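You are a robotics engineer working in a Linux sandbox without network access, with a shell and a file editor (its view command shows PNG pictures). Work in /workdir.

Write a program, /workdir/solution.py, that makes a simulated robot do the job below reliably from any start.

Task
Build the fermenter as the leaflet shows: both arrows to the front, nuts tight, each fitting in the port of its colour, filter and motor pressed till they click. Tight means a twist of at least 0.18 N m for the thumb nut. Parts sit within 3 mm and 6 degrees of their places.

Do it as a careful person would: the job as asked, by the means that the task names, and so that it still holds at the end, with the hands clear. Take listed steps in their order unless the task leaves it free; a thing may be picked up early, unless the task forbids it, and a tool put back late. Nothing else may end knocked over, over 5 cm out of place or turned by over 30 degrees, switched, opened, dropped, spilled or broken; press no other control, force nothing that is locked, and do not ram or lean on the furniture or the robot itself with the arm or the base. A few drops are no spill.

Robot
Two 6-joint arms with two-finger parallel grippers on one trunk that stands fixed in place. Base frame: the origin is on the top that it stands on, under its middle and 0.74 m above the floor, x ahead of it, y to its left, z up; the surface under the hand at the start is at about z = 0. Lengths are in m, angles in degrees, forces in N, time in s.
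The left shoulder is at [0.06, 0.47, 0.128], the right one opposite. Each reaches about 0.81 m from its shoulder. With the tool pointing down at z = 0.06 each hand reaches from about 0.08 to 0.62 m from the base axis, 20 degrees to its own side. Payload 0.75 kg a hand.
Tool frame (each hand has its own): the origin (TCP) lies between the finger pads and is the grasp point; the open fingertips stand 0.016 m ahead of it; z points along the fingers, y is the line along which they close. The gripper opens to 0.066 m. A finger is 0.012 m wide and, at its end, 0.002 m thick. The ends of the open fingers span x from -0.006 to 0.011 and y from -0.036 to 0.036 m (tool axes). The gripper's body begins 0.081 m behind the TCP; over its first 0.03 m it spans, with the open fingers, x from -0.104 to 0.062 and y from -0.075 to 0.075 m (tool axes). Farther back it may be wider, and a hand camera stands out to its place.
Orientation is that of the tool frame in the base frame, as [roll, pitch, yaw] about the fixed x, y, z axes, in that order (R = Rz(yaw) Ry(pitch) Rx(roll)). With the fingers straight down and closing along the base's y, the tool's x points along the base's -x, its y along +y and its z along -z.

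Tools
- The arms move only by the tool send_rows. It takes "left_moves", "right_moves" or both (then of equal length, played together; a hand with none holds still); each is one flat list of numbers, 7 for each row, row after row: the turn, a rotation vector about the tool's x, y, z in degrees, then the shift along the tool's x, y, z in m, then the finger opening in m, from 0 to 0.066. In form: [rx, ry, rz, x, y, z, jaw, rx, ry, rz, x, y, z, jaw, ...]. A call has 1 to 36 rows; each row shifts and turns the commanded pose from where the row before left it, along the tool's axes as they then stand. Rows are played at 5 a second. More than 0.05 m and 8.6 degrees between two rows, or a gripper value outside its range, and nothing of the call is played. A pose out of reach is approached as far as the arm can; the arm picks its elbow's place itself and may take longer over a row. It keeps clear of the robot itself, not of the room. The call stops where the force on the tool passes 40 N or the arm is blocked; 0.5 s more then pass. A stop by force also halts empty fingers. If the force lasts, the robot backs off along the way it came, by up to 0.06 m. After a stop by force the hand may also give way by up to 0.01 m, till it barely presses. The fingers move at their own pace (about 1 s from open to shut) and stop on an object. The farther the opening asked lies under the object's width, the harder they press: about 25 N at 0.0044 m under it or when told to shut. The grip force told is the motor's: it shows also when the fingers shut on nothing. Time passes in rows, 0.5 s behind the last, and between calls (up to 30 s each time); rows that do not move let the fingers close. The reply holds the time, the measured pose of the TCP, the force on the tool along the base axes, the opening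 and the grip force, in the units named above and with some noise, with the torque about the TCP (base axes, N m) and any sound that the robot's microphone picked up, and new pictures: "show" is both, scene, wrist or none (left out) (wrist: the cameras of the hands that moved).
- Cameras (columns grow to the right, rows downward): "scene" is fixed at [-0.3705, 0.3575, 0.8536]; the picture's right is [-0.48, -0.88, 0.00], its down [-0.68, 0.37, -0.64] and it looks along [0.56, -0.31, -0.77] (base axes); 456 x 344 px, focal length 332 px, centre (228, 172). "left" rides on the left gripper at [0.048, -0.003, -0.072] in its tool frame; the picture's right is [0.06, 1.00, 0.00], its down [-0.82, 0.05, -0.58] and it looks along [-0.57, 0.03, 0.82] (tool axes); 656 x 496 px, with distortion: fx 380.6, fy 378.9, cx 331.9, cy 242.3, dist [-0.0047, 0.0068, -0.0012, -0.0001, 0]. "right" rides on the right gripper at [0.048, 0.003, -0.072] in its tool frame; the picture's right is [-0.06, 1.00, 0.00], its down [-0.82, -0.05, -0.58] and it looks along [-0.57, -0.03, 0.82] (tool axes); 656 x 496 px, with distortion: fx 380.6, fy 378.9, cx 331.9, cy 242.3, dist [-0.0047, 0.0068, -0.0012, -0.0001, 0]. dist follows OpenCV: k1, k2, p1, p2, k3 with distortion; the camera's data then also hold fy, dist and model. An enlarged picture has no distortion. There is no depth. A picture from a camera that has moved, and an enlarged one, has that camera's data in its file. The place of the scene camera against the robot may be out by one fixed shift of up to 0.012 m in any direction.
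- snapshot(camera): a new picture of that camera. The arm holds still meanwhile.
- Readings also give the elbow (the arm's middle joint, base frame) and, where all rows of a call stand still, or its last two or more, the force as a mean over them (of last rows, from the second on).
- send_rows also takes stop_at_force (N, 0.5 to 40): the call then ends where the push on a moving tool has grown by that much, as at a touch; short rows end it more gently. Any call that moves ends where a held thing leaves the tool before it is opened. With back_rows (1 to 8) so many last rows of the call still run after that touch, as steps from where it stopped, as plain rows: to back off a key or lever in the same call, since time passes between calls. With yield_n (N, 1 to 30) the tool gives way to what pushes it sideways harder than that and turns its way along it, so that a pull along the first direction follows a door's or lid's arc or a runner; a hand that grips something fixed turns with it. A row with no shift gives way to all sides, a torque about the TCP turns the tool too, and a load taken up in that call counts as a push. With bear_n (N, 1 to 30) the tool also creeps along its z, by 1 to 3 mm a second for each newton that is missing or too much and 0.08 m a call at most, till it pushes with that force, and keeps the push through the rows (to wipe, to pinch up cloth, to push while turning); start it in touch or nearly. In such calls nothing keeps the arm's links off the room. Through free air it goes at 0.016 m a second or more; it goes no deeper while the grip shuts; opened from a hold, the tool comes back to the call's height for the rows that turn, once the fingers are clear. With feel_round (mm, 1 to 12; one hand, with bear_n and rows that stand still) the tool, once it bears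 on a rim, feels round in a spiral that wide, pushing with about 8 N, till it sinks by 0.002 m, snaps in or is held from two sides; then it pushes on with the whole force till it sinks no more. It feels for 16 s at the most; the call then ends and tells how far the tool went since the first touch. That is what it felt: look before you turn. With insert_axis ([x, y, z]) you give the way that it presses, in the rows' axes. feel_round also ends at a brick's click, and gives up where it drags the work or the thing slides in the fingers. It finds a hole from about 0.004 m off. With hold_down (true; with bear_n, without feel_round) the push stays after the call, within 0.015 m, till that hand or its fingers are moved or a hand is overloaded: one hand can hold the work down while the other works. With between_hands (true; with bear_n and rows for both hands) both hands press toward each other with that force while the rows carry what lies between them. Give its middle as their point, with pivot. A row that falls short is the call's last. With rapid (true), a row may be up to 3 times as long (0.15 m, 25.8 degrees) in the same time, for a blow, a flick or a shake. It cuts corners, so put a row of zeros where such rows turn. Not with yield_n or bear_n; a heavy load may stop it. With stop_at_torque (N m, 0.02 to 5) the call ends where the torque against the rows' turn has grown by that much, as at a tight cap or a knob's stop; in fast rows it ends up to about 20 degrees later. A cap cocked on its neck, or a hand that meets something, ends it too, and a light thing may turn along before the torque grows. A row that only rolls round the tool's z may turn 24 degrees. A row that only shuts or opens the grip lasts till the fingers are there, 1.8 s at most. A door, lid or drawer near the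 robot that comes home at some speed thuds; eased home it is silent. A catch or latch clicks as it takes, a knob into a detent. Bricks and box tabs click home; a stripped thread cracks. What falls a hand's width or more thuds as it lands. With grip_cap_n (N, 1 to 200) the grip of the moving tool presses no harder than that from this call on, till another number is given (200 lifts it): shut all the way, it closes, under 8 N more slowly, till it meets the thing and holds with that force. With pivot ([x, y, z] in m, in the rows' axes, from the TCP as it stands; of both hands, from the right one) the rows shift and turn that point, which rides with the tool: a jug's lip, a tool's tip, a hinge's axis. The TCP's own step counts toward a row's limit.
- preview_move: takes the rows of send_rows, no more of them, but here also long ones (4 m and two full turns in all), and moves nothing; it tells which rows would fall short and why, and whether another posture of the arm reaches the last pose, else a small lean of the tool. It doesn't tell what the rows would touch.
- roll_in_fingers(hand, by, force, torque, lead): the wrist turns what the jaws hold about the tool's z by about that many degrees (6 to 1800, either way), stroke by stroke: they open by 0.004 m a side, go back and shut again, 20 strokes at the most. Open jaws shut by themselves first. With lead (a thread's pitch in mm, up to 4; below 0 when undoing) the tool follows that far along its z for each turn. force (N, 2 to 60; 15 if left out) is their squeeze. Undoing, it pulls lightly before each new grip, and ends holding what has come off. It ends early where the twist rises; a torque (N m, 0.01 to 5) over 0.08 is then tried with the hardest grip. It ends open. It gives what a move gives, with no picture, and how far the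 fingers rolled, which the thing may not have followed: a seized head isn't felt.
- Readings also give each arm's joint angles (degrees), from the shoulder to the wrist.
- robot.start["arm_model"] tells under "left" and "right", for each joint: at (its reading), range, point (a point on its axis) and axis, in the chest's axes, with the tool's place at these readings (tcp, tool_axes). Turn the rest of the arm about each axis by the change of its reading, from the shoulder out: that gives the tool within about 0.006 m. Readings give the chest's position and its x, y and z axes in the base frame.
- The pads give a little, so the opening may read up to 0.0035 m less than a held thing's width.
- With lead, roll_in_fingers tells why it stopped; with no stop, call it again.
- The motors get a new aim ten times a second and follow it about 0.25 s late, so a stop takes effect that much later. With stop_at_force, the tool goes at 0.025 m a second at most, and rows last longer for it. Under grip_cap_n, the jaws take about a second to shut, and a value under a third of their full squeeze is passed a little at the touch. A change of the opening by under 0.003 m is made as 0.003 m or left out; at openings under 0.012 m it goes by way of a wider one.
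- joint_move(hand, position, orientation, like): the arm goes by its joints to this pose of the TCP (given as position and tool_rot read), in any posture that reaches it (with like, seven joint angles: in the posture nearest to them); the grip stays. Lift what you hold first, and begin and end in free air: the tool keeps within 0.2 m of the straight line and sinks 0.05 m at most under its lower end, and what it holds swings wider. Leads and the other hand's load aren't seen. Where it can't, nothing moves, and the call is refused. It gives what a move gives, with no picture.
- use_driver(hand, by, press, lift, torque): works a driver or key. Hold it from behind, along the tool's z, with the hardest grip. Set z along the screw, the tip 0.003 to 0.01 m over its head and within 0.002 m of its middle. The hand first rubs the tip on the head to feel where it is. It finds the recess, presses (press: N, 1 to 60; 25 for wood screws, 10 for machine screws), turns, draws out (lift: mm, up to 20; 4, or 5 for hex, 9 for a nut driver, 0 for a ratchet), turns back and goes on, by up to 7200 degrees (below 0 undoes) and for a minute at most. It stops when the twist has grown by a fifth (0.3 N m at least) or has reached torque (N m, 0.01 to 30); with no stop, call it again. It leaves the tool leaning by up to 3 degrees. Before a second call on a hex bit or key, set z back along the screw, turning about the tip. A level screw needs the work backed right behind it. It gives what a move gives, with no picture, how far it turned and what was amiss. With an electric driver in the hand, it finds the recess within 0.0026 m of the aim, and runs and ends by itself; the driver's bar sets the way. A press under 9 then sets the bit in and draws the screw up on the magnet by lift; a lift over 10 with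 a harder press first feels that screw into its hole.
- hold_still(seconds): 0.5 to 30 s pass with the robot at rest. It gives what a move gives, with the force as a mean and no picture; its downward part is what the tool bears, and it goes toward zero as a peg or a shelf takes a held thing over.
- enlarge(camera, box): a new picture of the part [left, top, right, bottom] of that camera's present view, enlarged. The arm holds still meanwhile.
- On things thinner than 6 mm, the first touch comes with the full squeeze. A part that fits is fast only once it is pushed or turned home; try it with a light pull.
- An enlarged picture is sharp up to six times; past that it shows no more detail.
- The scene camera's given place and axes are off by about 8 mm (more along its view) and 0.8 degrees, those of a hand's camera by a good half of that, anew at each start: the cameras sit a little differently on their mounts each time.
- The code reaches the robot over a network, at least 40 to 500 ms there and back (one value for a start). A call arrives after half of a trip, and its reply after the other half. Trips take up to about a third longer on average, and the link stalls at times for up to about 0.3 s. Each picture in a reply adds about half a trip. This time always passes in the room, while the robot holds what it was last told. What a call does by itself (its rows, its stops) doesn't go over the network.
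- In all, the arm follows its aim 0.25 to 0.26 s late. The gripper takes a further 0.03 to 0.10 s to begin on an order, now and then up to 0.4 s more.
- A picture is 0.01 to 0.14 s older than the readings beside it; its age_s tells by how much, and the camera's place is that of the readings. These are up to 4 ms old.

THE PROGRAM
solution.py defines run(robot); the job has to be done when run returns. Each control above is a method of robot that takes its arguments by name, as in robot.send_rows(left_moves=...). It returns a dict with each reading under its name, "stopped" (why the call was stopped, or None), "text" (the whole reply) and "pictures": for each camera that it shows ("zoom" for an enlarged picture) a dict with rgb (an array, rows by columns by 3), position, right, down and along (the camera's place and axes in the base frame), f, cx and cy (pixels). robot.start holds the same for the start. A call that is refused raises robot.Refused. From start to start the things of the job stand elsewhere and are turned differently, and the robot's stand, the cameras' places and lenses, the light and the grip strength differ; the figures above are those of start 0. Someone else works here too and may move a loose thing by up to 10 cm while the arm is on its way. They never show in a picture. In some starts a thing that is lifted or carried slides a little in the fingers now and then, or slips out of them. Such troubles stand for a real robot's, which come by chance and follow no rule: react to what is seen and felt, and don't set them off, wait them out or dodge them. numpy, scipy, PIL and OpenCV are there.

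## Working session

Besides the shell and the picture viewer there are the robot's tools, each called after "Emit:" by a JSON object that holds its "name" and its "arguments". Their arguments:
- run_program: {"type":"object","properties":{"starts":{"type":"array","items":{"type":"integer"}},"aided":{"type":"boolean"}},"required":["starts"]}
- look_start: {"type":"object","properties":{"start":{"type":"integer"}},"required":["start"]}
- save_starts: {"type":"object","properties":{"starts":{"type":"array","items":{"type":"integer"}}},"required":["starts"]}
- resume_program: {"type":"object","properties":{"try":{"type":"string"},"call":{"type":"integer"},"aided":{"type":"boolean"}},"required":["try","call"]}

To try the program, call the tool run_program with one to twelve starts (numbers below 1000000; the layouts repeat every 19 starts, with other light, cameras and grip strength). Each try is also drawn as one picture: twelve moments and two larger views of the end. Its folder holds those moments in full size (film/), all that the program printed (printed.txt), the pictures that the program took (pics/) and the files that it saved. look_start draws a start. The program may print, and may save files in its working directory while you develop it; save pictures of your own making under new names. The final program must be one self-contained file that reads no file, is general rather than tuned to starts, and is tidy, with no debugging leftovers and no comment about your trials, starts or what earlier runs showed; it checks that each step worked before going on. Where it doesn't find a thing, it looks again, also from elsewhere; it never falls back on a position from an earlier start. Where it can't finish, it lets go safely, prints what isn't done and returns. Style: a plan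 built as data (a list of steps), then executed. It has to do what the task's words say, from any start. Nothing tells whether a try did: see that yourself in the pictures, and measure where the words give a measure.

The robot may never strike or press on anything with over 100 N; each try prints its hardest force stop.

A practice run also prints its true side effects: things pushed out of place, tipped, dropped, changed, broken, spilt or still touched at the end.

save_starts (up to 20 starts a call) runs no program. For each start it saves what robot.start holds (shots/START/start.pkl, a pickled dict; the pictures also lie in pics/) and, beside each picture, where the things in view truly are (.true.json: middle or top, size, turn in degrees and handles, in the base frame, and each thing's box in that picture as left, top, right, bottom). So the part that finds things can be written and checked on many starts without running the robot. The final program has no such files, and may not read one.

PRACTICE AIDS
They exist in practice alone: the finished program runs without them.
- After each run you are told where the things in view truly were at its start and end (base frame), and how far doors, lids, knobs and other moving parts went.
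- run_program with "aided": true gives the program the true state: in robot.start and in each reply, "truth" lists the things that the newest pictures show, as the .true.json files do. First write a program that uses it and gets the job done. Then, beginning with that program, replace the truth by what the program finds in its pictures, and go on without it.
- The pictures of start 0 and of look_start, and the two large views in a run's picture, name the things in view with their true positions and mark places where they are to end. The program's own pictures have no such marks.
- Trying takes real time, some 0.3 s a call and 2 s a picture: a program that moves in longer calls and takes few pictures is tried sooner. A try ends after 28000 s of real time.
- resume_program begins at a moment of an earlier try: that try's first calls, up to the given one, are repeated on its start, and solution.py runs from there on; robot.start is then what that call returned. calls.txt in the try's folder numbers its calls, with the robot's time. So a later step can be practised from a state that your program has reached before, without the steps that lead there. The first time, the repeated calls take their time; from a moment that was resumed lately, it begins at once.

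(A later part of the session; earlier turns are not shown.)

```bash
cd /workdir && cp -r src src_old7 && sed -n 520,1000p solution.py
```

```text
def links(shoulder, q):
    """Elbow, wrist, the forearm's axes and the tool pose, for one posture or many."""
    q = np.asarray(q, float).T
    forearm = euler("ZY", q[0], q[1] + q[2] - 90)
    elbow = shoulder + UPPER_ARM * euler("ZY", q[0], q[1] - UPPER_ARM_SET)[..., 0]
    wrist = elbow + FOREARM * forearm[..., 0]
    T = np.zeros(q.shape[1:] + (4, 4))
    T[..., :3, :3] = forearm @ euler("XYX", *q[3:]) @ ry(90)
    T[..., :3, 3], T[..., 3, 3] = wrist + HAND * T[..., :3, 2], 1
    return elbow, wrist, forearm, T


def forward(shoulder, q):
    return links(shoulder, q)[3]


def backward(shoulder, T):
    """The joints for one tool pose or many; out of reach, the elbow comes out straight."""
    wrist = T[..., :3, 3] - HAND * T[..., :3, 2] - shoulder
    span = np.clip(norm(wrist, axis=-1), 0.02, UPPER_ARM + FOREARM - 1e-6)
    waist = np.degrees(np.arctan2(wrist[..., 1], wrist[..., 0]))
    rise = np.degrees(np.arctan2(wrist[..., 2], norm(wrist[..., :2], axis=-1)))
    upper = rise + np.degrees(np.arccos((UPPER_ARM ** 2 + span ** 2 - FOREARM ** 2) / (2 * UPPER_ARM * span)))
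    lower = rise - np.degrees(np.arccos((FOREARM ** 2 + span ** 2 - UPPER_ARM ** 2) / (2 * FOREARM * span)))
    hand = np.swapaxes(euler("ZY", waist, -lower), -1, -2) @ T[..., :3, :3] @ ry(-90)
    arm = np.stack([waist, UPPER_ARM_SET - upper, 90 - UPPER_ARM_SET + upper - lower], -1)
    return np.concatenate([arm, Rotation.from_matrix(hand).as_euler("XYX", degrees=True)], -1)


def joint_twists(shoulder, q):
    """The twist in the base frame for a radian of each joint, as columns."""
    elbow, wrist, forearm, T = links(shoulder, q)
    axes = np.array([Z, forearm[:, 1], forearm[:, 1], forearm[:, 0], (forearm @ rx(q[3]))[:, 1], T[:3, 2]])
    return np.c_[axes, np.cross([shoulder, shoulder, elbow, wrist, wrist, wrist], axes)].T


class ArmModel:
    """Turns an arm's readings into true poses, by errors that Calibration estimates."""

    # Spreads of the errors: six joint offsets, a twist of the base, a twist of the camera.
    SPREAD = np.r_[np.radians([0.7, 0.3, 0.4, 2.2, 2.5, 2.2, 0.3, 0.3, 0.01]), 0.007, 0.004, 0.002,
                   np.radians([0.35, 0.35, 0.35]), 0.004, 0.004, 0.004]

    def __init__(self, shoulder, mount):
        self.shoulder, self.nominal_mount, self.errors = shoulder, mount, np.zeros(18)

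    def base(self):
        return shift(*self.shoulder) @ untwist(self.errors[6:12]) @ shift(*-self.shoulder)

    def mount(self):
        return self.nominal_mount @ untwist(self.errors[12:])

    def tool(self, q):
        return self.base() @ forward(self.shoulder, q + np.degrees(self.errors[:6]))

    def joints(self, T):
        return backward(self.shoulder, inv(self.base()) @ T) - np.degrees(self.errors[:6])

    def camera(self, q):
        """The camera's pose, and its twist in the base frame for a unit of each error."""
        place = self.tool(q) @ self.mount()
        joints = joint_twists(self.shoulder, q + np.degrees(self.errors[:6]))
        return place, np.hstack([joints, adjoint(shift(*self.shoulder)), adjoint(place)])


def tempered(weight, floor):
    """A fit's weight, made no surer than the covariance floor allows."""
    return weight @ inv(3 * np.eye(6) + floor @ weight)


class Calibration:
    """Estimates both arms' errors from all sightings of level things of known height."""

    def __init__(self, models):
        self.models, self.marks, self.sightings, self.finger_fits = models, [], [], []
        self.covariance = np.diag(np.tile(ArmModel.SPREAD, len(models)) ** 2)

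    def columns(self, model):
        return slice(18 * self.models.index(model), 18 * self.models.index(model) + 18)

    def doubt(self, model, q):
        """Covariance of a camera's pose, in the base frame."""
        J = model.camera(q)[1]
        return J @ self.covariance[self.columns(model), self.columns(model)] @ J.T

    def add_fingers(self, model, fit):
        self.finger_fits.append((model, fit.T, tempered(fit.weight, spread(0.5, 0.0003))))
        self.solve()

    def add_sighting(self, model, q, mark, fit):
        """Takes in a fit of a thing; gives the thing's mark, a new one if it has none or has been moved."""
        weight = tempered(fit.weight, spread(0.1, 0.0002))
        if mark is not None:
            miss, J, _ = self.equation(model, q, mark, fit.T, weight)
            if miss @ weight @ inv(np.eye(6) + J @ self.covariance @ J.T @ weight) @ miss > 60:
                mark = None
        if mark is None:
            mark, T = len(self.marks), model.camera(q)[0] @ fit.T
            self.marks.append(pose(rz(heading(T[:, 0])), (*T[:2, 3], 0)))
        self.sightings.append((model, q, mark, fit.T, weight))
        self.solve()
        return mark

    def equation(self, model, q, mark, T, weight):
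        """How far a sighting misses its mark, and how that changes with each unknown."""
        first, (place, moves) = 18 * len(self.models), model.camera(q)
        J = np.zeros((6, first + 3 * len(self.marks)))
        J[:, self.columns(model)] = -adjoint(inv(self.marks[mark])) @ moves
        J[2:5, first + 3 * mark:first + 3 * mark + 3] = np.eye(3)
        return twist(inv(place @ T) @ self.marks[mark]), J, weight

    def equations(self, size):
        for sighting in self.sightings:
            yield self.equation(*sighting)
        for model, T, weight in self.finger_fits:
            J = np.zeros((6, size))
            J[:, self.columns(model)][:, 12:] = -adjoint(model.mount())
            yield twist(inv(model.mount() @ T)), J, weight

    def solve(self):
        first = 18 * len(self.models)
        prior = np.r_[np.tile(ArmModel.SPREAD, len(self.models)), np.ones(3 * len(self.marks))] ** -2
        for tolerance in (1e3, 100, 15, 15):
            normal = np.diag(prior)
            pull = -prior * np.concatenate([m.errors for m in self.models] + [np.zeros(3 * len(self.marks))])
            for miss, J, weight in self.equations(len(prior)):
                weight = weight / (1 + miss @ weight @ miss / tolerance)
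                normal += J.T @ weight @ J
                pull -= J.T @ weight @ miss
            step = np.linalg.solve(normal, pull)
            for model in self.models:
                model.errors = model.errors + step[self.columns(model)]
            self.marks = [T @ untwist(np.r_[0, 0, s, 0]) for T, s in zip(self.marks, step[first:].reshape(-1, 3))]
        self.covariance = inv(normal)


# ------------------------------------------------------- the hand and the room

OPEN = 0.066
PAD = np.array([0, 0, 0.008])  # the middle of the pads' touch, in the tool frame
TILTS, SPINS = np.arange(-110, 111, 10), np.arange(0, 360, 10)
ROUGH_HAND = np.array([(0, 0, -0.02, 0.055), (0, 0, -0.095, 0.08), (-0.085, 0, -0.12, 0.04), (0, 0, -0.16, 0.045)])
# Points of the hand, each with the distance that it must keep from its shoulder's axis.
OFF_SHOULDER = [(0, 0, 0, 0.128), (0, 0, -0.093, 0.138), (0, -0.075, -0.093, 0.122), (0, 0.075, -0.093, 0.122)]
FINGER_EDGE = np.array([[0.0135, 0.0188, -0.015], [0.0086, 0.0019, 0.016], [0.0086, 0, 0.016],
                        [-0.001, 0, 0.016], [-0.024, 0.0065, -0.035]])


def finger_edge(width, side):
    """A finger's outline as the hand's own camera sees it, in the tool frame."""
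    return (FINGER_EDGE + width / 2 * Y) * (1, side, 1)


def finger_shape(width):
    shape = Shape()
    for side in (-1, 1):
        edge = finger_edge(width, side)
        for a, b, inward, n in zip(edge, edge[1:], (-side * Y, -X, side * Y, side * Y), (24, 2, 12, 24)):
            shape.add(a + np.outer((np.arange(n) + 0.5) / n, b - a), unit(b - a), inward, "dark")
    return shape


def finger_mask(view, mount, width):
    """The pixels that the fingers and their carriages cover."""
    mask = np.zeros(view.blind.shape, np.uint8)
    for side in (-1, 1):
        edge = view.project(apply(inv(mount), finger_edge(width, side)))
        carriage = edge[0] + (edge[1] - edge[0]) * 0.05
        root = edge[3] + (edge[4] - edge[3]) * 3
        border = side * 10 * view.size[0]
        outline = [(border, carriage[1]), carriage, *edge[1:], root, (border, root[1])]
        cv2.fillPoly(mask, [np.rint(outline).astype(np.int32)], 1)
    return cv2.dilate(mask, np.ones((9, 9))) > 0


def hand_solid(width):
    """The hand as it blocks the other camera's view, in the tool frame."""
    blocks = [((-0.045, -0.075, -0.2), (0.065, 0.075, -0.075))]
    for low, high, back, front, thick in ((-0.006, 0.0115, 0.005, 0.016, 0.006), (-0.015, 0.017, -0.015, 0.005, 0.019),
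                                          (-0.029, 0.026, -0.08, -0.015, 0.028)):
        for y in (width / 2, -width / 2 - thick):
            blocks.append(((low, y, back), (high, y + thick, front)))
    return Solid(blocks=blocks)


def hand_balls(width):
    """Balls (x, y, z, radius) that fill the hand, in the tool frame."""
    balls = [(0.052, 0, -0.08, 0.015), (-0.095, 0, -0.119, 0.03), (-0.06, 0, -0.13, 0.024),
             (-0.005, 0, -0.135, 0.04), (0, 0, -0.175, 0.04)]
    balls += [(x, y, -0.093, 0.018) for x in (-0.027, 0.010) for y in np.linspace(-0.06, 0.06, 7)]
    for back in (-0.0148, -0.011, -0.006, 0, 0.008, 0.018, 0.03, 0.043, 0.056, 0.069):
        half = np.interp(back, [-0.016, 0.042, 0.075], [0.001, 0.0123, 0.014])
        low = np.interp(back, [-0.016, 0.035, 0.056], [-0.001, -0.024, -0.029])
        high = np.interp(back, [-0.016, 0.048], [0.0086, 0.0255])
        balls += [(x, side * (width / 2 + half), -back, half)
                  for x in np.linspace(low + half, high - half, 3) for side in (-1, 1)]
    return np.array(balls)


def arm_balls(shoulder, postures, carried):
    """Centres and radii of the balls of an arm in many postures, with those its tool carries."""
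    elbow, wrist, _, T = links(shoulder, postures)
    along = np.linspace(0.2, 1, 5)[:, None]
    centres = np.concatenate([shoulder + along * (elbow - shoulder)[:, None],
                              elbow[:, None] + along * (wrist - elbow)[:, None],
                              carried[:, :3] @ np.swapaxes(T[:, :3, :3], 1, 2) + T[:, None, :3, 3]], axis=1)
    return centres, np.r_[np.full(10, 0.045), carried[:, 3]]


def resting_poses(bulk):
    """The poses in which a turned solid can rest on a level top, with its axis leaning toward x."""
    rims = np.array([(z, radius) for *_, low, high, radius in bulk.drums for z in (low, high)])
    masses = [(high - low) * radius ** 2 for *_, low, high, radius in bulk.drums]
    middle, leans = np.average(rims[:, 0], weights=np.repeat(masses, 2)), np.arange(0, 180, 0.25)
    heights = ((rims - (middle, 0)) @ (-np.cos(np.radians(leans)), np.sin(np.radians(leans)))).max(0)
    stable = (heights == minimum_filter1d(heights, 81)) & (leans < 135) & ((leans > 0) | (rims.min() == 0))
    return [pose(ry(lean), height * Z) @ shift(z=-middle) for lean, height in zip(leans[stable], heights[stable])]


class Thing:
    """A part or an obstacle, and where it was last seen."""

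    def __init__(self, name, shape, bulk, hold=0.0, radius=0.0, T=None):
        self.name, self.shape, self.bulk, self.T = name, shape, bulk, T
        self.hold, self.radius = hold, radius  # where along its axis it is gripped, and its radius there
        heights = [z for drum in bulk.drums for z in drum[2:4]] + [end[2] for block in bulk.blocks for end in block]
        self.tip, self.top = min(heights), max(heights)
        self.attitudes = resting_poses(bulk) if name in COLOURS else [pose()]
        self.mark, self.lost, self.clicked = None, T is None, False
        self.not_at = []  # places where a close look did not find it

    def levelled(self, T):
        """A pose with its axis set to the nearest slope at which the thing can rest."""
        slope = min([1] + [rest[2, 2] for rest in self.attitudes], key=lambda slope: abs(slope - T[2, 2]))
        true = unit(T[:3, 2] * (1, 1, 0)) * np.sqrt(1 - slope ** 2) + slope * Z
        return pose(swing(T[:3, 2], true) @ T[:3, :3], T[:3, 3])

    def short(self):
        """The way from a grip back to where the fingers are clear of the part."""
        return shift(z=self.hold - self.top - 0.016)

    def grips(self):
        """Tool poses in the part's frame, for each tilt against its axis and each spin about it."""
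        return np.array([[pose(rz(spin) @ ry(180 - tilt), self.hold * Z) @ shift(*-PAD) for spin in SPINS]
                         for tilt in TILTS])


def turned(*drums):
    """A solid of drums (low, high, radius) on one axis."""
    return Solid([(*AXIS, *drum) for drum in drums])


def fitting(name):
    drums = dict(condenser=[(0, 0.060, 0.0114), (0.060, 0.074, 0.005)],
                 filter=[(0, 0.014, 0.007), (0.014, FILTER_TOP, 0.0125), (FILTER_TOP, 0.035, 0.003)]
                 ).get(name, [(0, CAP_TOP, 0.01), (CAP_TOP, 0.040, 0.003)])
    hold, radius = dict(condenser=(0.044, 0.0114), filter=(0.0155, 0.0125)).get(name, (0.016, 0.01))
    if name in RODS:
        drums.append((-RODS[name][0], 0, RODS[name][1]))
    return Thing(name, fitting_shape(name), turned(*drums), hold, radius)


def fixtures(shoulders):
    """The robot's trunk and feet, and the bounds of the bench, along which other people's things stand."""
    pole = [(0.016 - 0.3 * z, 0, z, z + 0.05, 0.03) for z in np.arange(0.1, 0.6, 0.05)]
    trunk = Solid([(*AXIS, 0, 0.1, 0.052), *pole])
    foot = turned((0, 0.025, 0.105), (0, 0.09, 0.075), (0, 0.16, 0.055))
    bounds = Solid(blocks=[((0.6, -1, 0), (1, 1, 1)), ((0.51, -1, 0), (1, 1, 0.11)), ((-1, -1, 0), (-0.08, 1, 0.03)),
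                           ((-1, 0.66, 0), (1, 1, 1)), ((-1, -1, 0), (1, -0.66, 1))])
    return [Thing("trunk", None, trunk, T=pose()), Thing("bounds", None, bounds, T=pose()),
            *(Thing("foot", None, foot, T=shift(*shoulder[:2])) for shoulder in shoulders)]


def inventory():
    stand, plate = turned((0, RIM, 0.06)), turned((0, PLATE_TOP, 0.06), (PLATE_TOP, BOSS_TOP, 0.013))
    stand.blocks.append(((-0.095, -0.083, 0), (0.095, 0.08, 0.03)))
    for x in (-STUD_OUT, STUD_OUT):
        stand.drums += [(x, 0, 0, RIM, 0.011), (x, 0, RIM, STUD_TOP, 0.003)]
        plate.drums.append((x, 0, 0, PLATE_TOP, 0.015))
    shaft = turned((0, 0.006, 0.047), (0, 0.07, 0.022), (0.07, SHAFT_TOP, 0.005))
    nut = turned((0, 0.006, 0.007), (0.006, NUT_TOP, 0.0135))
    board = [((-0.21, -0.105 + 0.14 * k / 8, 0), (0.21, 0.1, 0.27 * (k + 1) / 8)) for k in range(8)]
    things = [
        Thing("stand", stand_shape(), stand),
        Thing("holder", holder_shape(SLOTS), Solid(blocks=[((-0.085, -0.055, 0), (0.085, 0.055, HOLDER_TOP))])),
        Thing("leaflet", leaflet_shape(), Solid(blocks=board)),
        Thing("shaft", shaft_shape(), shaft, 0.12, 0.005),
        Thing("plate", plate_shape(), plate, 0.021, 0.013),
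        Thing("motor", motor_shape(), turned((0, MOTOR_TOP, 0.018), (MOTOR_TOP, 0.083, 0.006)), 0.058, 0.018),
        *(Thing(name, nut_shape(), nut, 0.013, 0.0135) for name in NUTS),
        *map(fitting, SLOTS)]
    return {thing.name: thing for thing in things}


# ------------------------------------------------------------------- an arm


class Trouble(Exception):
    """A step did not go as it should."""


class Blocked(Trouble):
    """Something is in the way of a hand."""


def eased(count):
    """Shares of a way, for so many rows, that start and end gently."""
    return (1 - np.cos(np.pi * np.arange(1, count + 1) / count)) / 2


def between(A, B, shares):
    """Poses on the straight way from A to B."""
    turn = rotvec(inv(A) @ B)
    return np.array([pose(A[:3, :3] @ rot(s * turn), A[:3, 3] + s * (B - A)[:3, 3]) for s in shares])


def steps_between(poses):
    """The turns (degrees) and shifts that lead from each pose to the next."""
    steps = inv(poses[:-1]) @ poses[1:]
    return np.c_[np.degrees(Rotation.from_matrix(steps[:, :3, :3]).as_rotvec()), steps[:, :3, 3]]


class Arm:
    """Brings one tool to true poses in spite of its joints' sag and friction."""

    SAG = np.array([0, -0.7, -0.5, 0, 0, 0])  # how far a joint's command lies from where it comes to
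    STIFFNESS = np.radians([43, 265, 227, 78, 37, 10])  # N m a degree

    def __init__(self, robot, side):
        self.robot, self.side, self.jaw, self.heard = robot, side, OPEN, ""
        self.balks = []  # postures in which the robot would not go on
        self.part, self.held = None, None  # the part in the fingers, and its pose in the tool frame
        self.shoulder = np.add(robot.start["chest position"], robot.start["arm_model"][side]["point"][1])
        self.read(robot.start)
        self.first_view = View(robot.start["pictures"][side])
        self.model = ArmModel(self.shoulder, inv(forward(self.shoulder, self.q)) @ self.first_view.told)
        self.sag, self.aim = self.SAG, self.q + self.SAG

    def read(self, reply):
        R = Rotation.from_euler("xyz", reply[self.side + "_tool_rot"], degrees=True).as_matrix()
        self.q = backward(self.shoulder, pose(R, reply[self.side + "_position"]))
        self.width = reply[self.side + "_width"]
        self.torque = np.array(reply[self.side + "_torque"])
        self.heard += str(reply.get("heard") or "")
        return reply

    def tool(self):
        return self.model.tool(self.q)

    def friction(self):
        """How far beyond its sag each joint's command must lie before it moves."""
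        reach = norm((apply(self.tool(), -0.12 * Z) - self.shoulder)[:2])
        return np.array([0.25 * reach, 1.75 * max(reach - 0.09, 0.05), 0.3, 0.05, 0.06, 0])

    def miss(self, T, point):
        """The way from a point of the tool frame to where the pose T has it."""
        return apply(T, point) - apply(self.tool(), point)

    def send(self, rows, **options):
        rows = np.c_[rows, np.full(len(rows), self.jaw)]
        reply = self.read(self.robot.send_rows(**{self.side + "_moves": rows.ravel().tolist()}, **options))
        if reply["stopped"]:
            self.aim = self.q
        if self.part and self.width < 0.6 * self.part.radius:
            part, self.part = self.part, None
            part.lost, part.T = True, shift(*self.tool()[:2, 3], -1)
            raise Trouble(f"the {part.name} slipped from the fingers")
        if "out of reach" in reply["text"]:
            self.aim = self.q + self.sag
            self.balks.append(self.q)
            raise Trouble(f"the {self.side} arm cannot reach where it should")
        return reply

    def grip(self, jaw, **options):
        self.jaw = min(jaw, OPEN)
        return self.send(np.zeros((1, 6)), **options)

    def roll(self, angle, **options):
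        """Turns the tool about its own axis."""
        count = int(np.ceil(abs(angle) / 23 + 1e-6))
        self.aim = self.aim + (0, 0, 0, 0, 0, angle)
        return self.send(np.outer([1] * count + [0], (0, 0, angle / count, 0, 0, 0)), **options)

    def play(self, aims):
        """Commands the joints to one aim after the other."""
        rows, self.aim = steps_between(forward(self.shoulder, np.vstack([self.aim, aims]))), aims[-1]
        for part in np.array_split(rows, int(np.ceil(len(rows) / 36))):
            reply = self.send(part)
            if reply["stopped"]:
                break
        return reply

    def follow(self, postures, free=True):
        """Leads the joints through postures; in free air it also learns their present sag."""
        before, lead, aims, anchor, friction = self.q, self.aim - self.q, [], self.q, self.friction()
        for posture in postures:
            moving = np.abs(posture - anchor) > 0.05
            lead = np.where(moving, self.sag + friction * np.sign(posture - anchor), lead)
            anchor = np.where(moving, posture, anchor)
            aims.append(anchor + lead)
        stopped = self.play(aims)["stopped"]
        if stopped:
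            self.balks.append(self.q)
            passed = np.argmin(norm(postures - self.q, axis=1))
            self.play(np.linspace(self.q, (postures[passed - 3] if passed > 2 else before) + self.sag, 8))
            raise Trouble(f"the {self.side} arm was {stopped}")
        if free:
            lag, way, friction = self.aim - self.q, np.sign(lead - self.sag), self.friction()
            dragged = ((self.q - before) * way > 0.06) & (np.abs(self.q - before) < 8)
            self.sag = np.where(dragged, lag - way * friction, np.clip(self.sag, lag - friction, lag + friction))

    def line(self, T, pace=0.012, free=True):
        """Goes straight to a pose, at a mean of pace metres a row."""
        step = twist(inv(self.tool()) @ T)
        count = int(np.ceil(max(norm(step[3:]) / pace, np.degrees(norm(step[:3])) / 4, 1)))
        self.follow(self.model.joints(between(self.tool(), T, [*eased(count), 1])), free)

    def move(self, way, pace=0.004, free=True):
        self.line(shift(*way) @ self.tool(), pace, free)

    def settle(self, T, point, within=0.0006):
        """Corrects until a point of the tool frame is where the pose T has it, unless something is in the way."""
        if np.degrees(norm(rotvec(inv(T) @ self.tool()))) > 0.8:
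            self.line(T)
        sags = []
        for _ in range(9):
            miss = self.miss(T, point)
            miss[2] *= abs(miss[2]) > 0.002
            if norm(miss) < within:
                return
            if sags and np.abs(self.sag - sags[0]).max() > 1.4:
                self.sag = sags[0]
                self.relax()
                break
            self.move(miss)
            sags.append(self.sag)
        if norm(miss) > 0.004:
            raise Blocked(f"the {self.side} arm does not get where it should")

    def relax(self):
        self.play([self.q + self.sag] * 2)

    def press(self, force, point):
        """Bears down with so many newtons at a point of the tool frame that rests on something."""
        wrench = np.r_[np.cross(apply(self.tool(), point), -force * Z), -force * Z]
        torques = joint_twists(self.shoulder, self.q).T @ wrench
        aim = self.q + self.sag + torques / self.STIFFNESS + 0.7 * self.friction() * np.tanh(torques)
        return self.play(self.aim + np.outer([*eased(4), 1], aim - self.aim))


# ------------------------------------------------- the bench: seeing and moving


def raised(shoulder, q):
    """Postures that hold the hand higher than the posture q does."""
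    T, outward = forward(shoulder, q), rz(q[0])[:, 0]
    poses = [shift(*(up * Z + out * outward)) @ T
             for up in (0.03, 0.07, 0.13, 0.22) for out in (0, -0.05, -0.13, 0.05)]
    lifted = [q - (0, angle, 0, 0, 0, 0) for angle in (5, 12, 20, 35, 50)]
    return [p for p in [*backward(shoulder, np.array(poses)), *lifted] if np.all((p > JOINT_LOW) & (p < JOINT_HIGH))]


def open_path(lengths, clear):
    """The shortest path from node 0 to node 1 whose every leg is clear, if one is found."""
    for _ in range(300):
        total, onward = shortest_path(lengths, indices=1, return_predecessors=True)
        if np.isinf(total[0]):
            break
        path = [0]
        while path[-1] != 1:
            path.append(onward[path[-1]])
        blocked = next((leg for leg in zip(path, path[1:]) if not clear(*leg)), None)
        if not blocked:
            return path
        lengths[blocked] = lengths[blocked[::-1]] = np.inf
    return None


class Bench:
```

```bash
cd /workdir && sed -n 1000,1420p solution.py
```

```text
class Bench:
    """Both arms, and what they know of the things on the table."""

    def __init__(self, robot):
        self.robot, self.things, self.last_seen = robot, inventory(), {}
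        self.stock = [self.things[name] for name in SLOTS]  # the fittings that are still in the holder
        self.built = [self.things["stand"]]
        self.arms = [Arm(robot, side) for side in ("left", "right")]
        self.calibration = Calibration([arm.model for arm in self.arms])
        self.fixtures = fixtures([arm.shoulder for arm in self.arms])

    def partner(self, arm):
        return self.arms[1 - self.arms.index(arm)]

    def restock(self, parts):
        self.stock, self.things["holder"].shape = parts, holder_shape([part.name for part in parts])

    def slot(self, part):
        return self.things["holder"].T @ shift(*SLOTS[part.name], HOLDER_TOP)

    def room(self, points, ignore):
        """How far points are from everything but the things to ignore."""
        return np.min([thing.bulk.distance(apply(inv(thing.T), points))
                       for thing in [*self.things.values(), *self.fixtures]
                       if thing.T is not None and not thing.lost and thing not in ignore], 0)

    # Seeing

    def look(self, arm, around=None, span=0.09):
        """A hand's picture; given a point, enlarged to what lies within span of it."""
        if around is None:
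            view = View(self.robot.snapshot(camera=arm.side)["pictures"][arm.side])
        else:
            point, lens = apply(inv(arm.model.camera(arm.q)[0]), around), arm.first_view
            half = np.clip(span * lens.K[0, 0] / point[2] / lens.size[1], 0.1, 0.5) * lens.size
            middle = np.clip(lens.project(point), half, lens.size - half)
            box = np.r_[middle - half, middle + half].astype(int).tolist()
            view = View(self.robot.enlarge(camera=arm.side, box=box)["pictures"]["zoom"])
        view.arm, view.width = arm, arm.width
        view.q = backward(arm.shoulder, view.told @ inv(arm.model.nominal_mount))
        return self.placed(view)

    def placed(self, view):
        """Brings a view's place and blind spots in line with what is now known of its arm."""
        view.place = view.arm.model.camera(view.q)[0]
        view.blind = finger_mask(view, view.arm.model.mount(), view.width)
        return view

    def screen(self, view, wanted):
        """Tells a view of all that may hide a wanted thing."""
        other, seen = self.partner(view.arm), [wanted] + self.stock * (wanted.name == "holder")
        solids = [(thing.bulk, thing.T) for thing in self.things.values() if thing not in seen and thing.T is not None]
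        solids += [(arm.part.bulk, arm.tool() @ arm.held) for arm in self.arms if arm.part and arm.part not in seen]
        solids.append((hand_solid(other.width), other.tool()))
        view.screens = [(solid, inv(T) @ view.place) for solid, T in solids]

    def learn_fingers(self, arm, views):
        """Finds where a hand's camera sits against its fingers."""
        guess, doubt, fits = inv(arm.model.nominal_mount), spread(1, 0.008), []
        for view in views:
            view.blind[:], view.screens, shape = False, [], finger_shape(view.width)
            for depth in (-0.012, 0, 0.012):
                rough = match(view, shape, [shift(z=depth) @ guess], doubt, 60, 2)
                fits.append(refine(view, shape, guess, doubt, rough.T, (16, 12, 8, 8, 6, 4, 3, 2, 1.4, 1, 1)))
        best = max(fits, key=Fit.merit)
        if not best.good(0.6):
            raise Trouble(f"the {arm.side} fingers are not to be made out")
        self.calibration.add_fingers(arm.model, best)

    def fit(self, view, thing, guesses, aside, yaw=1.0, up=0.0007, lean=0.3, reach=None):
        """Fits a thing that is at one of the guessed poses, give or take so many metres and degrees."""
        self.screen(view, thing)
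        middle = shift(*np.mean(guesses, 0)[:3] @ (0, 0, thing.top / 2, 1))
        doubt = self.calibration.doubt(view.arm.model, view.q)
        doubt += carry(middle, spread(np.array([lean, lean, yaw]), np.array([aside, aside, up])))
        far = 2.5 * np.sqrt(np.linalg.eigvalsh(carry(inv(middle), doubt)[3:, 3:])[-1])
        reach = reach or np.clip(far * view.K[0, 0] / norm((middle - view.place)[:3, 3]), 6, 60)
        return match(view, thing.shape, inv(view.place) @ np.array(guesses), carry(inv(view.place), doubt), reach)

    def note(self, view, thing, fit, landmark=False):
        """Takes a fit as a thing's place; a landmark also corrects the arms, and so all that they have seen."""
        thing.lost, self.last_seen[thing] = False, (view.arm.model, view.q, fit.T)
        if landmark:
            thing.mark = self.calibration.add_sighting(view.arm.model, view.q, thing.mark, fit)
        for other in self.last_seen if landmark else [thing]:
            model, q, T = self.last_seen[other]
            self.set_down(other, model.camera(q)[0] @ T)

    def set_down(self, thing, T):
        """Gives a thing a new place, and takes along what is joined to it."""
        before, thing.T = thing.T, thing.levelled(T)
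        for part in set(self.built) - {thing} if thing in self.built else ():
            part.T = thing.T @ inv(before) @ part.T
        for part in self.stock if thing.name == "holder" else ():
            part.lost, part.T = False, self.slot(part)

    def check(self, view, thing, aside):
        """Measures a thing anew that should be within so many metres of its place."""
        fit = self.fit(view, thing, [thing.T], aside, 400 * aside)
        if not fit.good(0.7):
            guesses = [pose(rz(yaw) @ thing.T[:3, :3], thing.T[:3, 3]) for yaw in range(-9, 10, 3)]
            wider = self.fit(view, thing, guesses, 0.01, 3)
            fit = wider if wider.good(0.6) and wider.merit() > 1.5 * fit.merit() else fit
        if fit.refuted():
            thing.lost = True
            thing.not_at += [thing.T] * (thing.name in COLOURS)
            raise Trouble(f"the {thing.name} is not where it was")
        if fit.good(0.5, len(thing.shape.edges) / 6):
            self.note(view, thing, fit)

    # Moving

    def carried(self, width, part, held):
        """The balls of a hand, with those of a part that has the pose held in it."""
        if part is None:
            return hand_balls(width)
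        balls = part.bulk.balls()
        return np.vstack([hand_balls(width), np.c_[apply(held, balls[:, :3]), balls[:, 3]]])

    def clearance(self, arm, postures, carried, ignore=(), partner_at=()):
        """The least gap to anything, and to the other arm in some postures, for each posture."""
        centres, radii = arm_balls(arm.shoulder, postures + np.degrees(arm.model.errors[:6]), carried)
        centres = apply(arm.model.base(), centres)
        gaps = centres[..., 2].copy()
        for thing in [*self.things.values(), *self.fixtures]:
            if thing.T is not None and thing not in ignore:
                first = 10 if thing.name == "foot" else 0
                distance = thing.bulk.distance(apply(inv(thing.T), centres[:, first:]))
                gaps[:, first:] = np.minimum(gaps[:, first:], distance)
        for q in partner_at:
            others, sizes = arm_balls(self.partner(arm).shoulder, q[None], ROUGH_HAND)
            gaps = np.minimum(gaps, (norm(centres[:, :, None] - others[0], axis=-1) - sizes - 0.02).min(-1))
        return (gaps - radii).min(1)

    def strain(self, arm, poses, carried, ignore=(), partner_at=(), least=0.001):
        """How ill each tool pose suits an arm: infinite where it can't be taken."""
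        q = arm.model.joints(poses)
        slack = np.minimum(q - JOINT_LOW, JOINT_HIGH - q).min(1)
        able = slack > 0
        for *point, distance in OFF_SHOULDER:
            able &= norm((poses @ (*point, 1))[:, :2] - arm.shoulder[:2], axis=1) > distance
        cost = np.full(len(q), np.inf)
        if able.any():
            q, gap = q[able], self.clearance(arm, q[able], carried, ignore, partner_at)
            cost[able] = np.where(gap < least, np.inf, 0.006 / np.clip(gap, 0.001, 0.02))
            cost[able] += 6 / np.clip(slack[able] + 3, 3, 20) + (q[:, 3] / 50) ** 2 + (q[:, 5] / 150) ** 2
            cost[able] += sum(20 * (norm(q - balk, axis=1) < 25) for balk in arm.balks)
        return cost

    def route(self, arm, goal):
        """Corner postures of a clear way to the posture goal."""
        carried, other = self.carried(max(arm.width, arm.jaw), arm.part, arm.held), [self.partner(arm).q]
        nodes = np.array([arm.q, goal, *raised(arm.shoulder, arm.q), *raised(arm.shoulder, goal)])
        lengths = norm((nodes[:, None] - nodes) * (1, 1.2, 0.8, 0.5, 0.5, 0.3), axis=-1)
        end_gaps = self.clearance(arm, nodes[:2], carried, (), other) - 0.0015
        end_points = forward(arm.shoulder, nodes[:2])[:, :3, 3]

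        @cache
        def clear(a, b, margin, ramp):
            way = np.linspace(nodes[a], nodes[b], 2 + int(lengths[a, b] / 1.5))
            gone = norm(forward(arm.shoulder, way)[:, None, :3, 3] - end_points, axis=-1)
            needed = np.minimum(margin, (end_gaps + ramp * gone).min(1))
            return np.all(self.clearance(arm, way, carried, (), other) >= needed)

        for rule in ((0.025, 0.3), (0.015, 0.1), (0.005, 0.0)):
            path = open_path(lengths + 15, lambda a, b: clear(a, b, *rule))
            if path:
                return nodes[path[1:]]
        raise Trouble(f"the {arm.side} arm has no clear way")

    def travel(self, arm, T):
        """Brings the tool to a pose by a way that keeps clear of everything."""
        start, postures = arm.q, []
        for corner in self.route(arm, arm.model.joints(T)):
            steps = steps_between(forward(arm.shoulder, np.linspace(start, corner, 11)))
            count = 10 * max(norm(steps[:, :3], axis=1).max() / 4.8, norm(steps[:, 3:], axis=1).max() / 0.025)
            postures += list(start + np.outer(eased(int(np.ceil(count))), corner - start))
            start = corner
        arm.aim, arm.sag = arm.aim - arm.sag + arm.SAG, arm.SAG
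        arm.follow(postures + [start])

    def lookout(self, arm, inward, reach=0.19):
        """A pose high over the table, turned so many degrees toward the other arm."""
        turn = rz(-inward * np.sign(arm.shoulder[1]))
        return pose(turn @ ry(190), arm.shoulder + turn @ (reach, 0, 0.19))

    def park(self, arm):
        home = self.lookout(arm, 0) @ pose(ry(-10))
        if norm(arm.tool()[:3, 3] - home[:3, 3]) > 0.06:
            self.travel(arm, home)

    def viewpoint(self, arm, point, distance, avoid=()):
        """A tool pose from which the camera sees a point, from another side than the poses in avoid."""
        aim = arm.model.mount() @ pose(rx(8)) @ shift(z=distance)
        poses = np.array([pose(rz(spin) @ ry(180 - tilt), point) @ shift(*-aim[:3, 3])
                          for spin in range(0, 360, 15) for tilt in (-20, -10, 0, 10, 20, 30)])
        cost = self.strain(arm, poses, hand_balls(OPEN), least=0.02) + 4 * (1 + poses[:, 2, 2])
        for other in avoid:
            cost += 0.1 / (0.01 + norm(poses[:, :3, 0] - other[:3, 0], axis=1) ** 2 / 4)
        if np.isinf(cost.min()):
            raise Trouble(f"the {arm.side} hand has no place to look from")
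        return poses[np.argmin(cost)]

    def watchpoint(self, arm, point, along, partner_at):
        """A tool pose from which the camera sees a point from the side, best along a given line."""
        aims = [apply(arm.model.mount() @ pose(rx(-10)), distance * Z) for distance in (0.25, 0.31, 0.38)]
        poses = np.array([pose(rz(spin) @ ry(180 - tilt), point) @ shift(*-aim)
                          for spin in range(0, 360, 10) for tilt in (5, 15, 25) for aim in aims])
        sight = unit((poses @ arm.model.mount())[:, :3, 3] - point)
        cost = self.strain(arm, poses, hand_balls(OPEN), (), partner_at, 0.03) + 4 * (1 - (sight @ along) ** 2)
        cost += 2 * norm(poses[:, :3, 3] - point, axis=1) + norm(poses - arm.tool(), axis=(1, 2)) / 2
        return poses[np.argmin(cost)] if np.isfinite(cost.min()) else None


# ------------------------------------------------------------ finding things

CELL = 0.002
TABLE = np.stack(np.meshgrid(np.arange(-0.14, 0.6, CELL), np.arange(-0.7, 0.7, CELL), 0), -1)[:, :, 0]


def plan_view(view, z):
    """A picture's colours on a grid over the table at height z, and which cells it shows."""
    points = apply(inv(view.place), TABLE + z * Z)
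    pixels = view.project(points)
    shown = view.shows(pixels) & (points[..., 2] > 0.02) & (points[..., 2] < 0.75)
    return cv2.remap(view.lab, pixels.astype(np.float32), None, cv2.INTER_LINEAR), shown


def peaks(score, z, least, count):
    cells = np.argwhere((score >= cv2.dilate(score, np.ones((13, 13)))) & (score > least))
    return [TABLE[i, j] + z * Z for i, j in sorted(cells, key=lambda cell: -score[tuple(cell)])[:count]]


def rings(view, z, radii):
    """The likeliest middles of level circles of these radii at height z."""
    lab, shown = plan_view(view, z)
    light = cv2.GaussianBlur(lab[..., 0], (0, 0), 0.7)
    slope = (cv2.Sobel(light, -1, 1, 0) + 1j * cv2.Sobel(light, -1, 0, 1)) / 8
    edges = slope ** 2 / (np.abs(slope) ** 2 + 1.5 ** 2) * cv2.erode(shown.astype(np.uint8), np.ones((5, 5)))
    line = CELL * np.arange(-35, 36)
    out = line + 1j * line[:, None]
    band = sum(np.exp(-0.5 * ((np.abs(out) - radius) / 0.0025) ** 2) for radius in radii)
    ring = band * np.exp(2j * np.angle(out)) / band.sum()
    return peaks(cv2.filter2D(edges.real, -1, ring.real) + cv2.filter2D(edges.imag, -1, ring.imag), z, 0.15, 3)


def corners(view, z):
    """Poses at the ends of long level edges: x runs along the edge, y points to its brighter side."""
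    lines = cv2.createLineSegmentDetector().detect((2.55 * view.lab[..., 0]).astype(np.uint8))[0]
    for ends in np.reshape([] if lines is None else lines, (-1, 2, 2)):
        a, b = view.ground(ends, z)
        if norm(ends[0] - ends[1]) > 50 and view.shows(ends.mean(0)) and 0.06 < norm(b - a) < 0.5:
            yield pose(rz(heading(b - a)), a), pose(rz(heading(b - a)), b)


def spun(rest, tag, point, yaws):
    """A resting pose at each yaw, with its point tag always over the given point."""
    return np.array([pose(rz(yaw), point * (1, 1, 0)) @ shift(*-apply(rest, tag)[:2]) @ rest for yaw in yaws])


def by_colour(view, rest, tags):
    """Groups of poses that bring most of a resting thing's tags (colour: point) onto patches of their colours."""
    z = np.mean(apply(rest, list(tags.values()))[:, 2])
    yaws = range(0, 360, 6) if apply(rest, [*tags.values(), Z])[:, :2].any() else [0]
    lab, shown = plan_view(view, z)
    tint, patches = lab - np.median(view.lab[~view.blind][::50], axis=0), []
    for colour in tags:
        key = np.float32(KEYS[colour])
        along = tint @ key
        purity = np.maximum(along - norm((tint - along[..., None] * key)[..., 1:], axis=-1), 0) * shown
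        patches.append(cv2.GaussianBlur(purity, (0, 0), 4) - cv2.blur(purity, (41, 41)))
    for tag, patch in zip(tags.values(), patches):
        for point in filter(view.sees, peaks(patch, z, 2, 8)):
            poses = spun(rest, tag, point, yaws)
            cells = [((poses @ (*other, 1))[:, 1::-1] - TABLE[0, 0, 1::-1]).T / CELL for other in tags.values()]
            agreeing = sum(map_coordinates(other, at, order=0) > 2 for other, at in zip(patches, cells))
            if agreeing.max() > len(tags) / 2:
                yield poses[agreeing == agreeing.max()]


class Finder(Bench):
    """Finds the things on the table, and calibrates the arms on them."""

    SWEEPS = [(0.19, (15, 45, 75, 100)), (0.31, (85, 60, 35, 10)), (0.15, (-25, 20, 65, 110))]  # reach and turns

    def sweep(self, arm, reach, turns):
        self.park(self.partner(arm))
        arm.jaw = OPEN
        for inward in turns:
            self.travel(arm, self.lookout(arm, inward, reach))
            yield self.look(arm)

    def guesses(self, view, thing):
        """Groups of poses that a thing may have, going by one feature of a picture each."""
        name = thing.name
        if name == "leaflet":
            return [[end @ shift(x, 0.1, -0.007)
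                     for ends in corners(view, 0.007) for end, x in zip(ends, (0.21, -0.21))]]
        if name == "stand":
            return [spun(pose(), RIM * Z, point, range(0, 180, 6)) for point in rings(view, RIM, (0.06, 0.049))]
        if name == "shaft":
            return [[shift(*point[:2])] for point in rings(view, 0.004, (0.047, 0.040))]
        if name == "holder":
            tags = {COLOURS[part.name]: (*SLOTS[part.name], HOLDER_TOP + 0.02) for part in self.stock}
            return by_colour(view, pose(), tags) if tags else []
        if name == "plate":
            tags = {colour: (*at, PLATE_TOP) for colour, at in PORTS.items() if colour != "dark"}
            return by_colour(view, shift(z=RIM * (thing in self.built)), tags)
        levels = [0] if thing.T is None else [0, STAND_BASE, HOLDER_TOP, RIM + PLATE_TOP]
        tag, no_shelves = 0.85 * thing.hold * Z, [thing, self.things["leaflet"], *self.fixtures]
        groups = [poses for level in levels for rest in thing.attitudes
                  for poses in by_colour(view, shift(z=level) @ rest, {COLOURS[name]: tag})
                  if not level or self.room(np.r_[apply(poses[0], tag)[:2], level - 0.002], no_shelves) < 0.005]
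        return groups + [[self.slot(thing)]] if name in SLOTS else groups

    def spot(self, view, thing):
        """Searches a whole picture for a thing."""
        self.screen(self.placed(view), thing)
        joined = self.built if thing in self.built else [thing]
        fits = [self.fit(view, thing, poses, 0.006, 6, reach=6) for poses in self.guesses(view, thing) if len(poses)]
        fits = [fit for fit in fits if self.room(apply(view.place @ fit.T, 0.005 * Z), joined) > 0.002]
        fits = [fit for fit in fits if fit.good(0.8)
                or all(norm((view.place @ fit.T - T)[:3, 3]) > 0.015 for T in thing.not_at)]
        best = max(fits, key=Fit.merit, default=Fit(pose()))
        if thing.name == "stand" and best.good():
            both_ways = [view.place @ best.T @ pose(rz(yaw)) for yaw in (0, 180)]
            best = max((self.fit(view, thing, [T], 0.001, reach=1) for T in both_ways), key=Fit.merit)
        return best

    def locate(self, views, thing, landmark=False):
        """Notes a thing from the view that shows it best; tells whether any does."""
        view, fit = max(((view, self.spot(view, thing)) for view in views), key=lambda pair: pair[1].merit())
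        found = fit.good(0.6, 110 if landmark or thing.name == "leaflet" else 45)
        found = found or thing.name in SLOTS and fit.good(0.8, 25)
        if found:
            self.note(view, thing, fit, landmark)
        return found

    def sight_landmark(self, arm, thing):
        """Looks at a thing from two sides, which tells the arm's errors."""
        self.park(self.partner(arm))
        used, sightings = [], 0
        while sightings < 2 and len(used) < 4:
            used.append(self.viewpoint(arm, apply(thing.T, 0.7 * thing.top * Z), 0.2 + 0.5 * thing.top, used))
            self.travel(arm, used[-1])
            sightings += self.locate([self.look(arm)], thing, landmark=True)
        if not sightings:
            thing.lost = True
            raise Trouble(f"the {thing.name} is not where it seemed to be")

    def survey(self):
        """Finds every thing, and what is wrong with the arms' readings."""
        landmarks = [self.things[name] for name in ("plate", "holder", "stand")]
        others = [thing for thing in self.things.values() if thing not in landmarks + self.stock]
        for reach, turns in self.SWEEPS:
            views = []
            for arm in self.arms:
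                views += self.sweep(arm, reach, turns)
                self.learn_fingers(arm, views[-3::2])
                for thing in landmarks:
                    self.locate(views[-len(turns):], thing, landmark=True)
            for thing in others:
                if thing.T is None:
                    self.locate(views, thing)
            missing = [thing.name for thing in landmarks + others if thing.T is None]
            if not missing:
                break
        if set(missing) - {"leaflet"}:
            raise Trouble("not found: " + ", ".join(missing))
        (left, right), (plate, holder, stand) = self.arms, landmarks
        for arm, thing in ((right, stand), (right, holder), (left, plate), (left, stand)):
            self.sight_landmark(arm, thing)

    def search_views(self, thing):
        """Pictures of where a thing last was, then of the whole table."""
        near = thing.T[:3, 3] * (1, 1, 0)
        arms = sorted(self.arms, key=lambda arm: norm(arm.shoulder - near))
        turn = -np.sign(arms[0].shoulder[1]) * heading(near - arms[0].shoulder)
        yield from self.sweep(arms[0], np.clip(norm((near - arms[0].shoulder)[:2]) - 0.06, 0.15, 0.36), [turn])
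        for reach, turns in self.SWEEPS:
            for arm in arms:
                yield from self.sweep(arm, reach, turns)

    def find(self, thing):
        if not any(self.locate([view], thing) for view in self.search_views(thing)):
            raise Trouble(f"the {thing.name} is nowhere to be seen")


# ---------------------------------------------------------------- the skills

FINGERTIP = np.array([0.004, 0, 0.016])
SLIDE = spread(np.array([0.5, 3, 0.5]), np.array([0.003, 0.0007, 0.003]))  # of a part between the pads
REGRIP = 8  # what one more move of a part costs, in the measure of an arm's strain
TIGHT = 0.24  # N m as read at the wrist: 0.18, with room for the friction and the noise in that reading
WELL_TIGHT = 0.36  # what is aimed at, if the fingers hold that long


class Seat(NamedTuple):
    """Where a part belongs on its host, or where it can rest on the bare table."""

    host: str
    T: np.ndarray  # the part's pose in the host's frame
    mouths: tuple = ()  # the heights over that pose at which the part enters something
    proud: float = 0.0  # how far it stands out until it is screwed or pressed home
    keyed: bool = False  # whether its turn about its axis matters
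    watched: bool = False  # whether the other hand looks on from the side

    def over(self):
        """The height from which a part is let down into the seat."""
        return max(self.mouths, default=0.01) + 0.02


class Builder(Finder):
    """The steps of the build."""

    def seat_pose(self, seat, height=0.0):
        return shift(z=height) @ (self.things[seat.host].T if seat.host else pose()) @ seat.T

    # Choosing a way

    def grip_costs(self, arm, part, T, rise, play):
```

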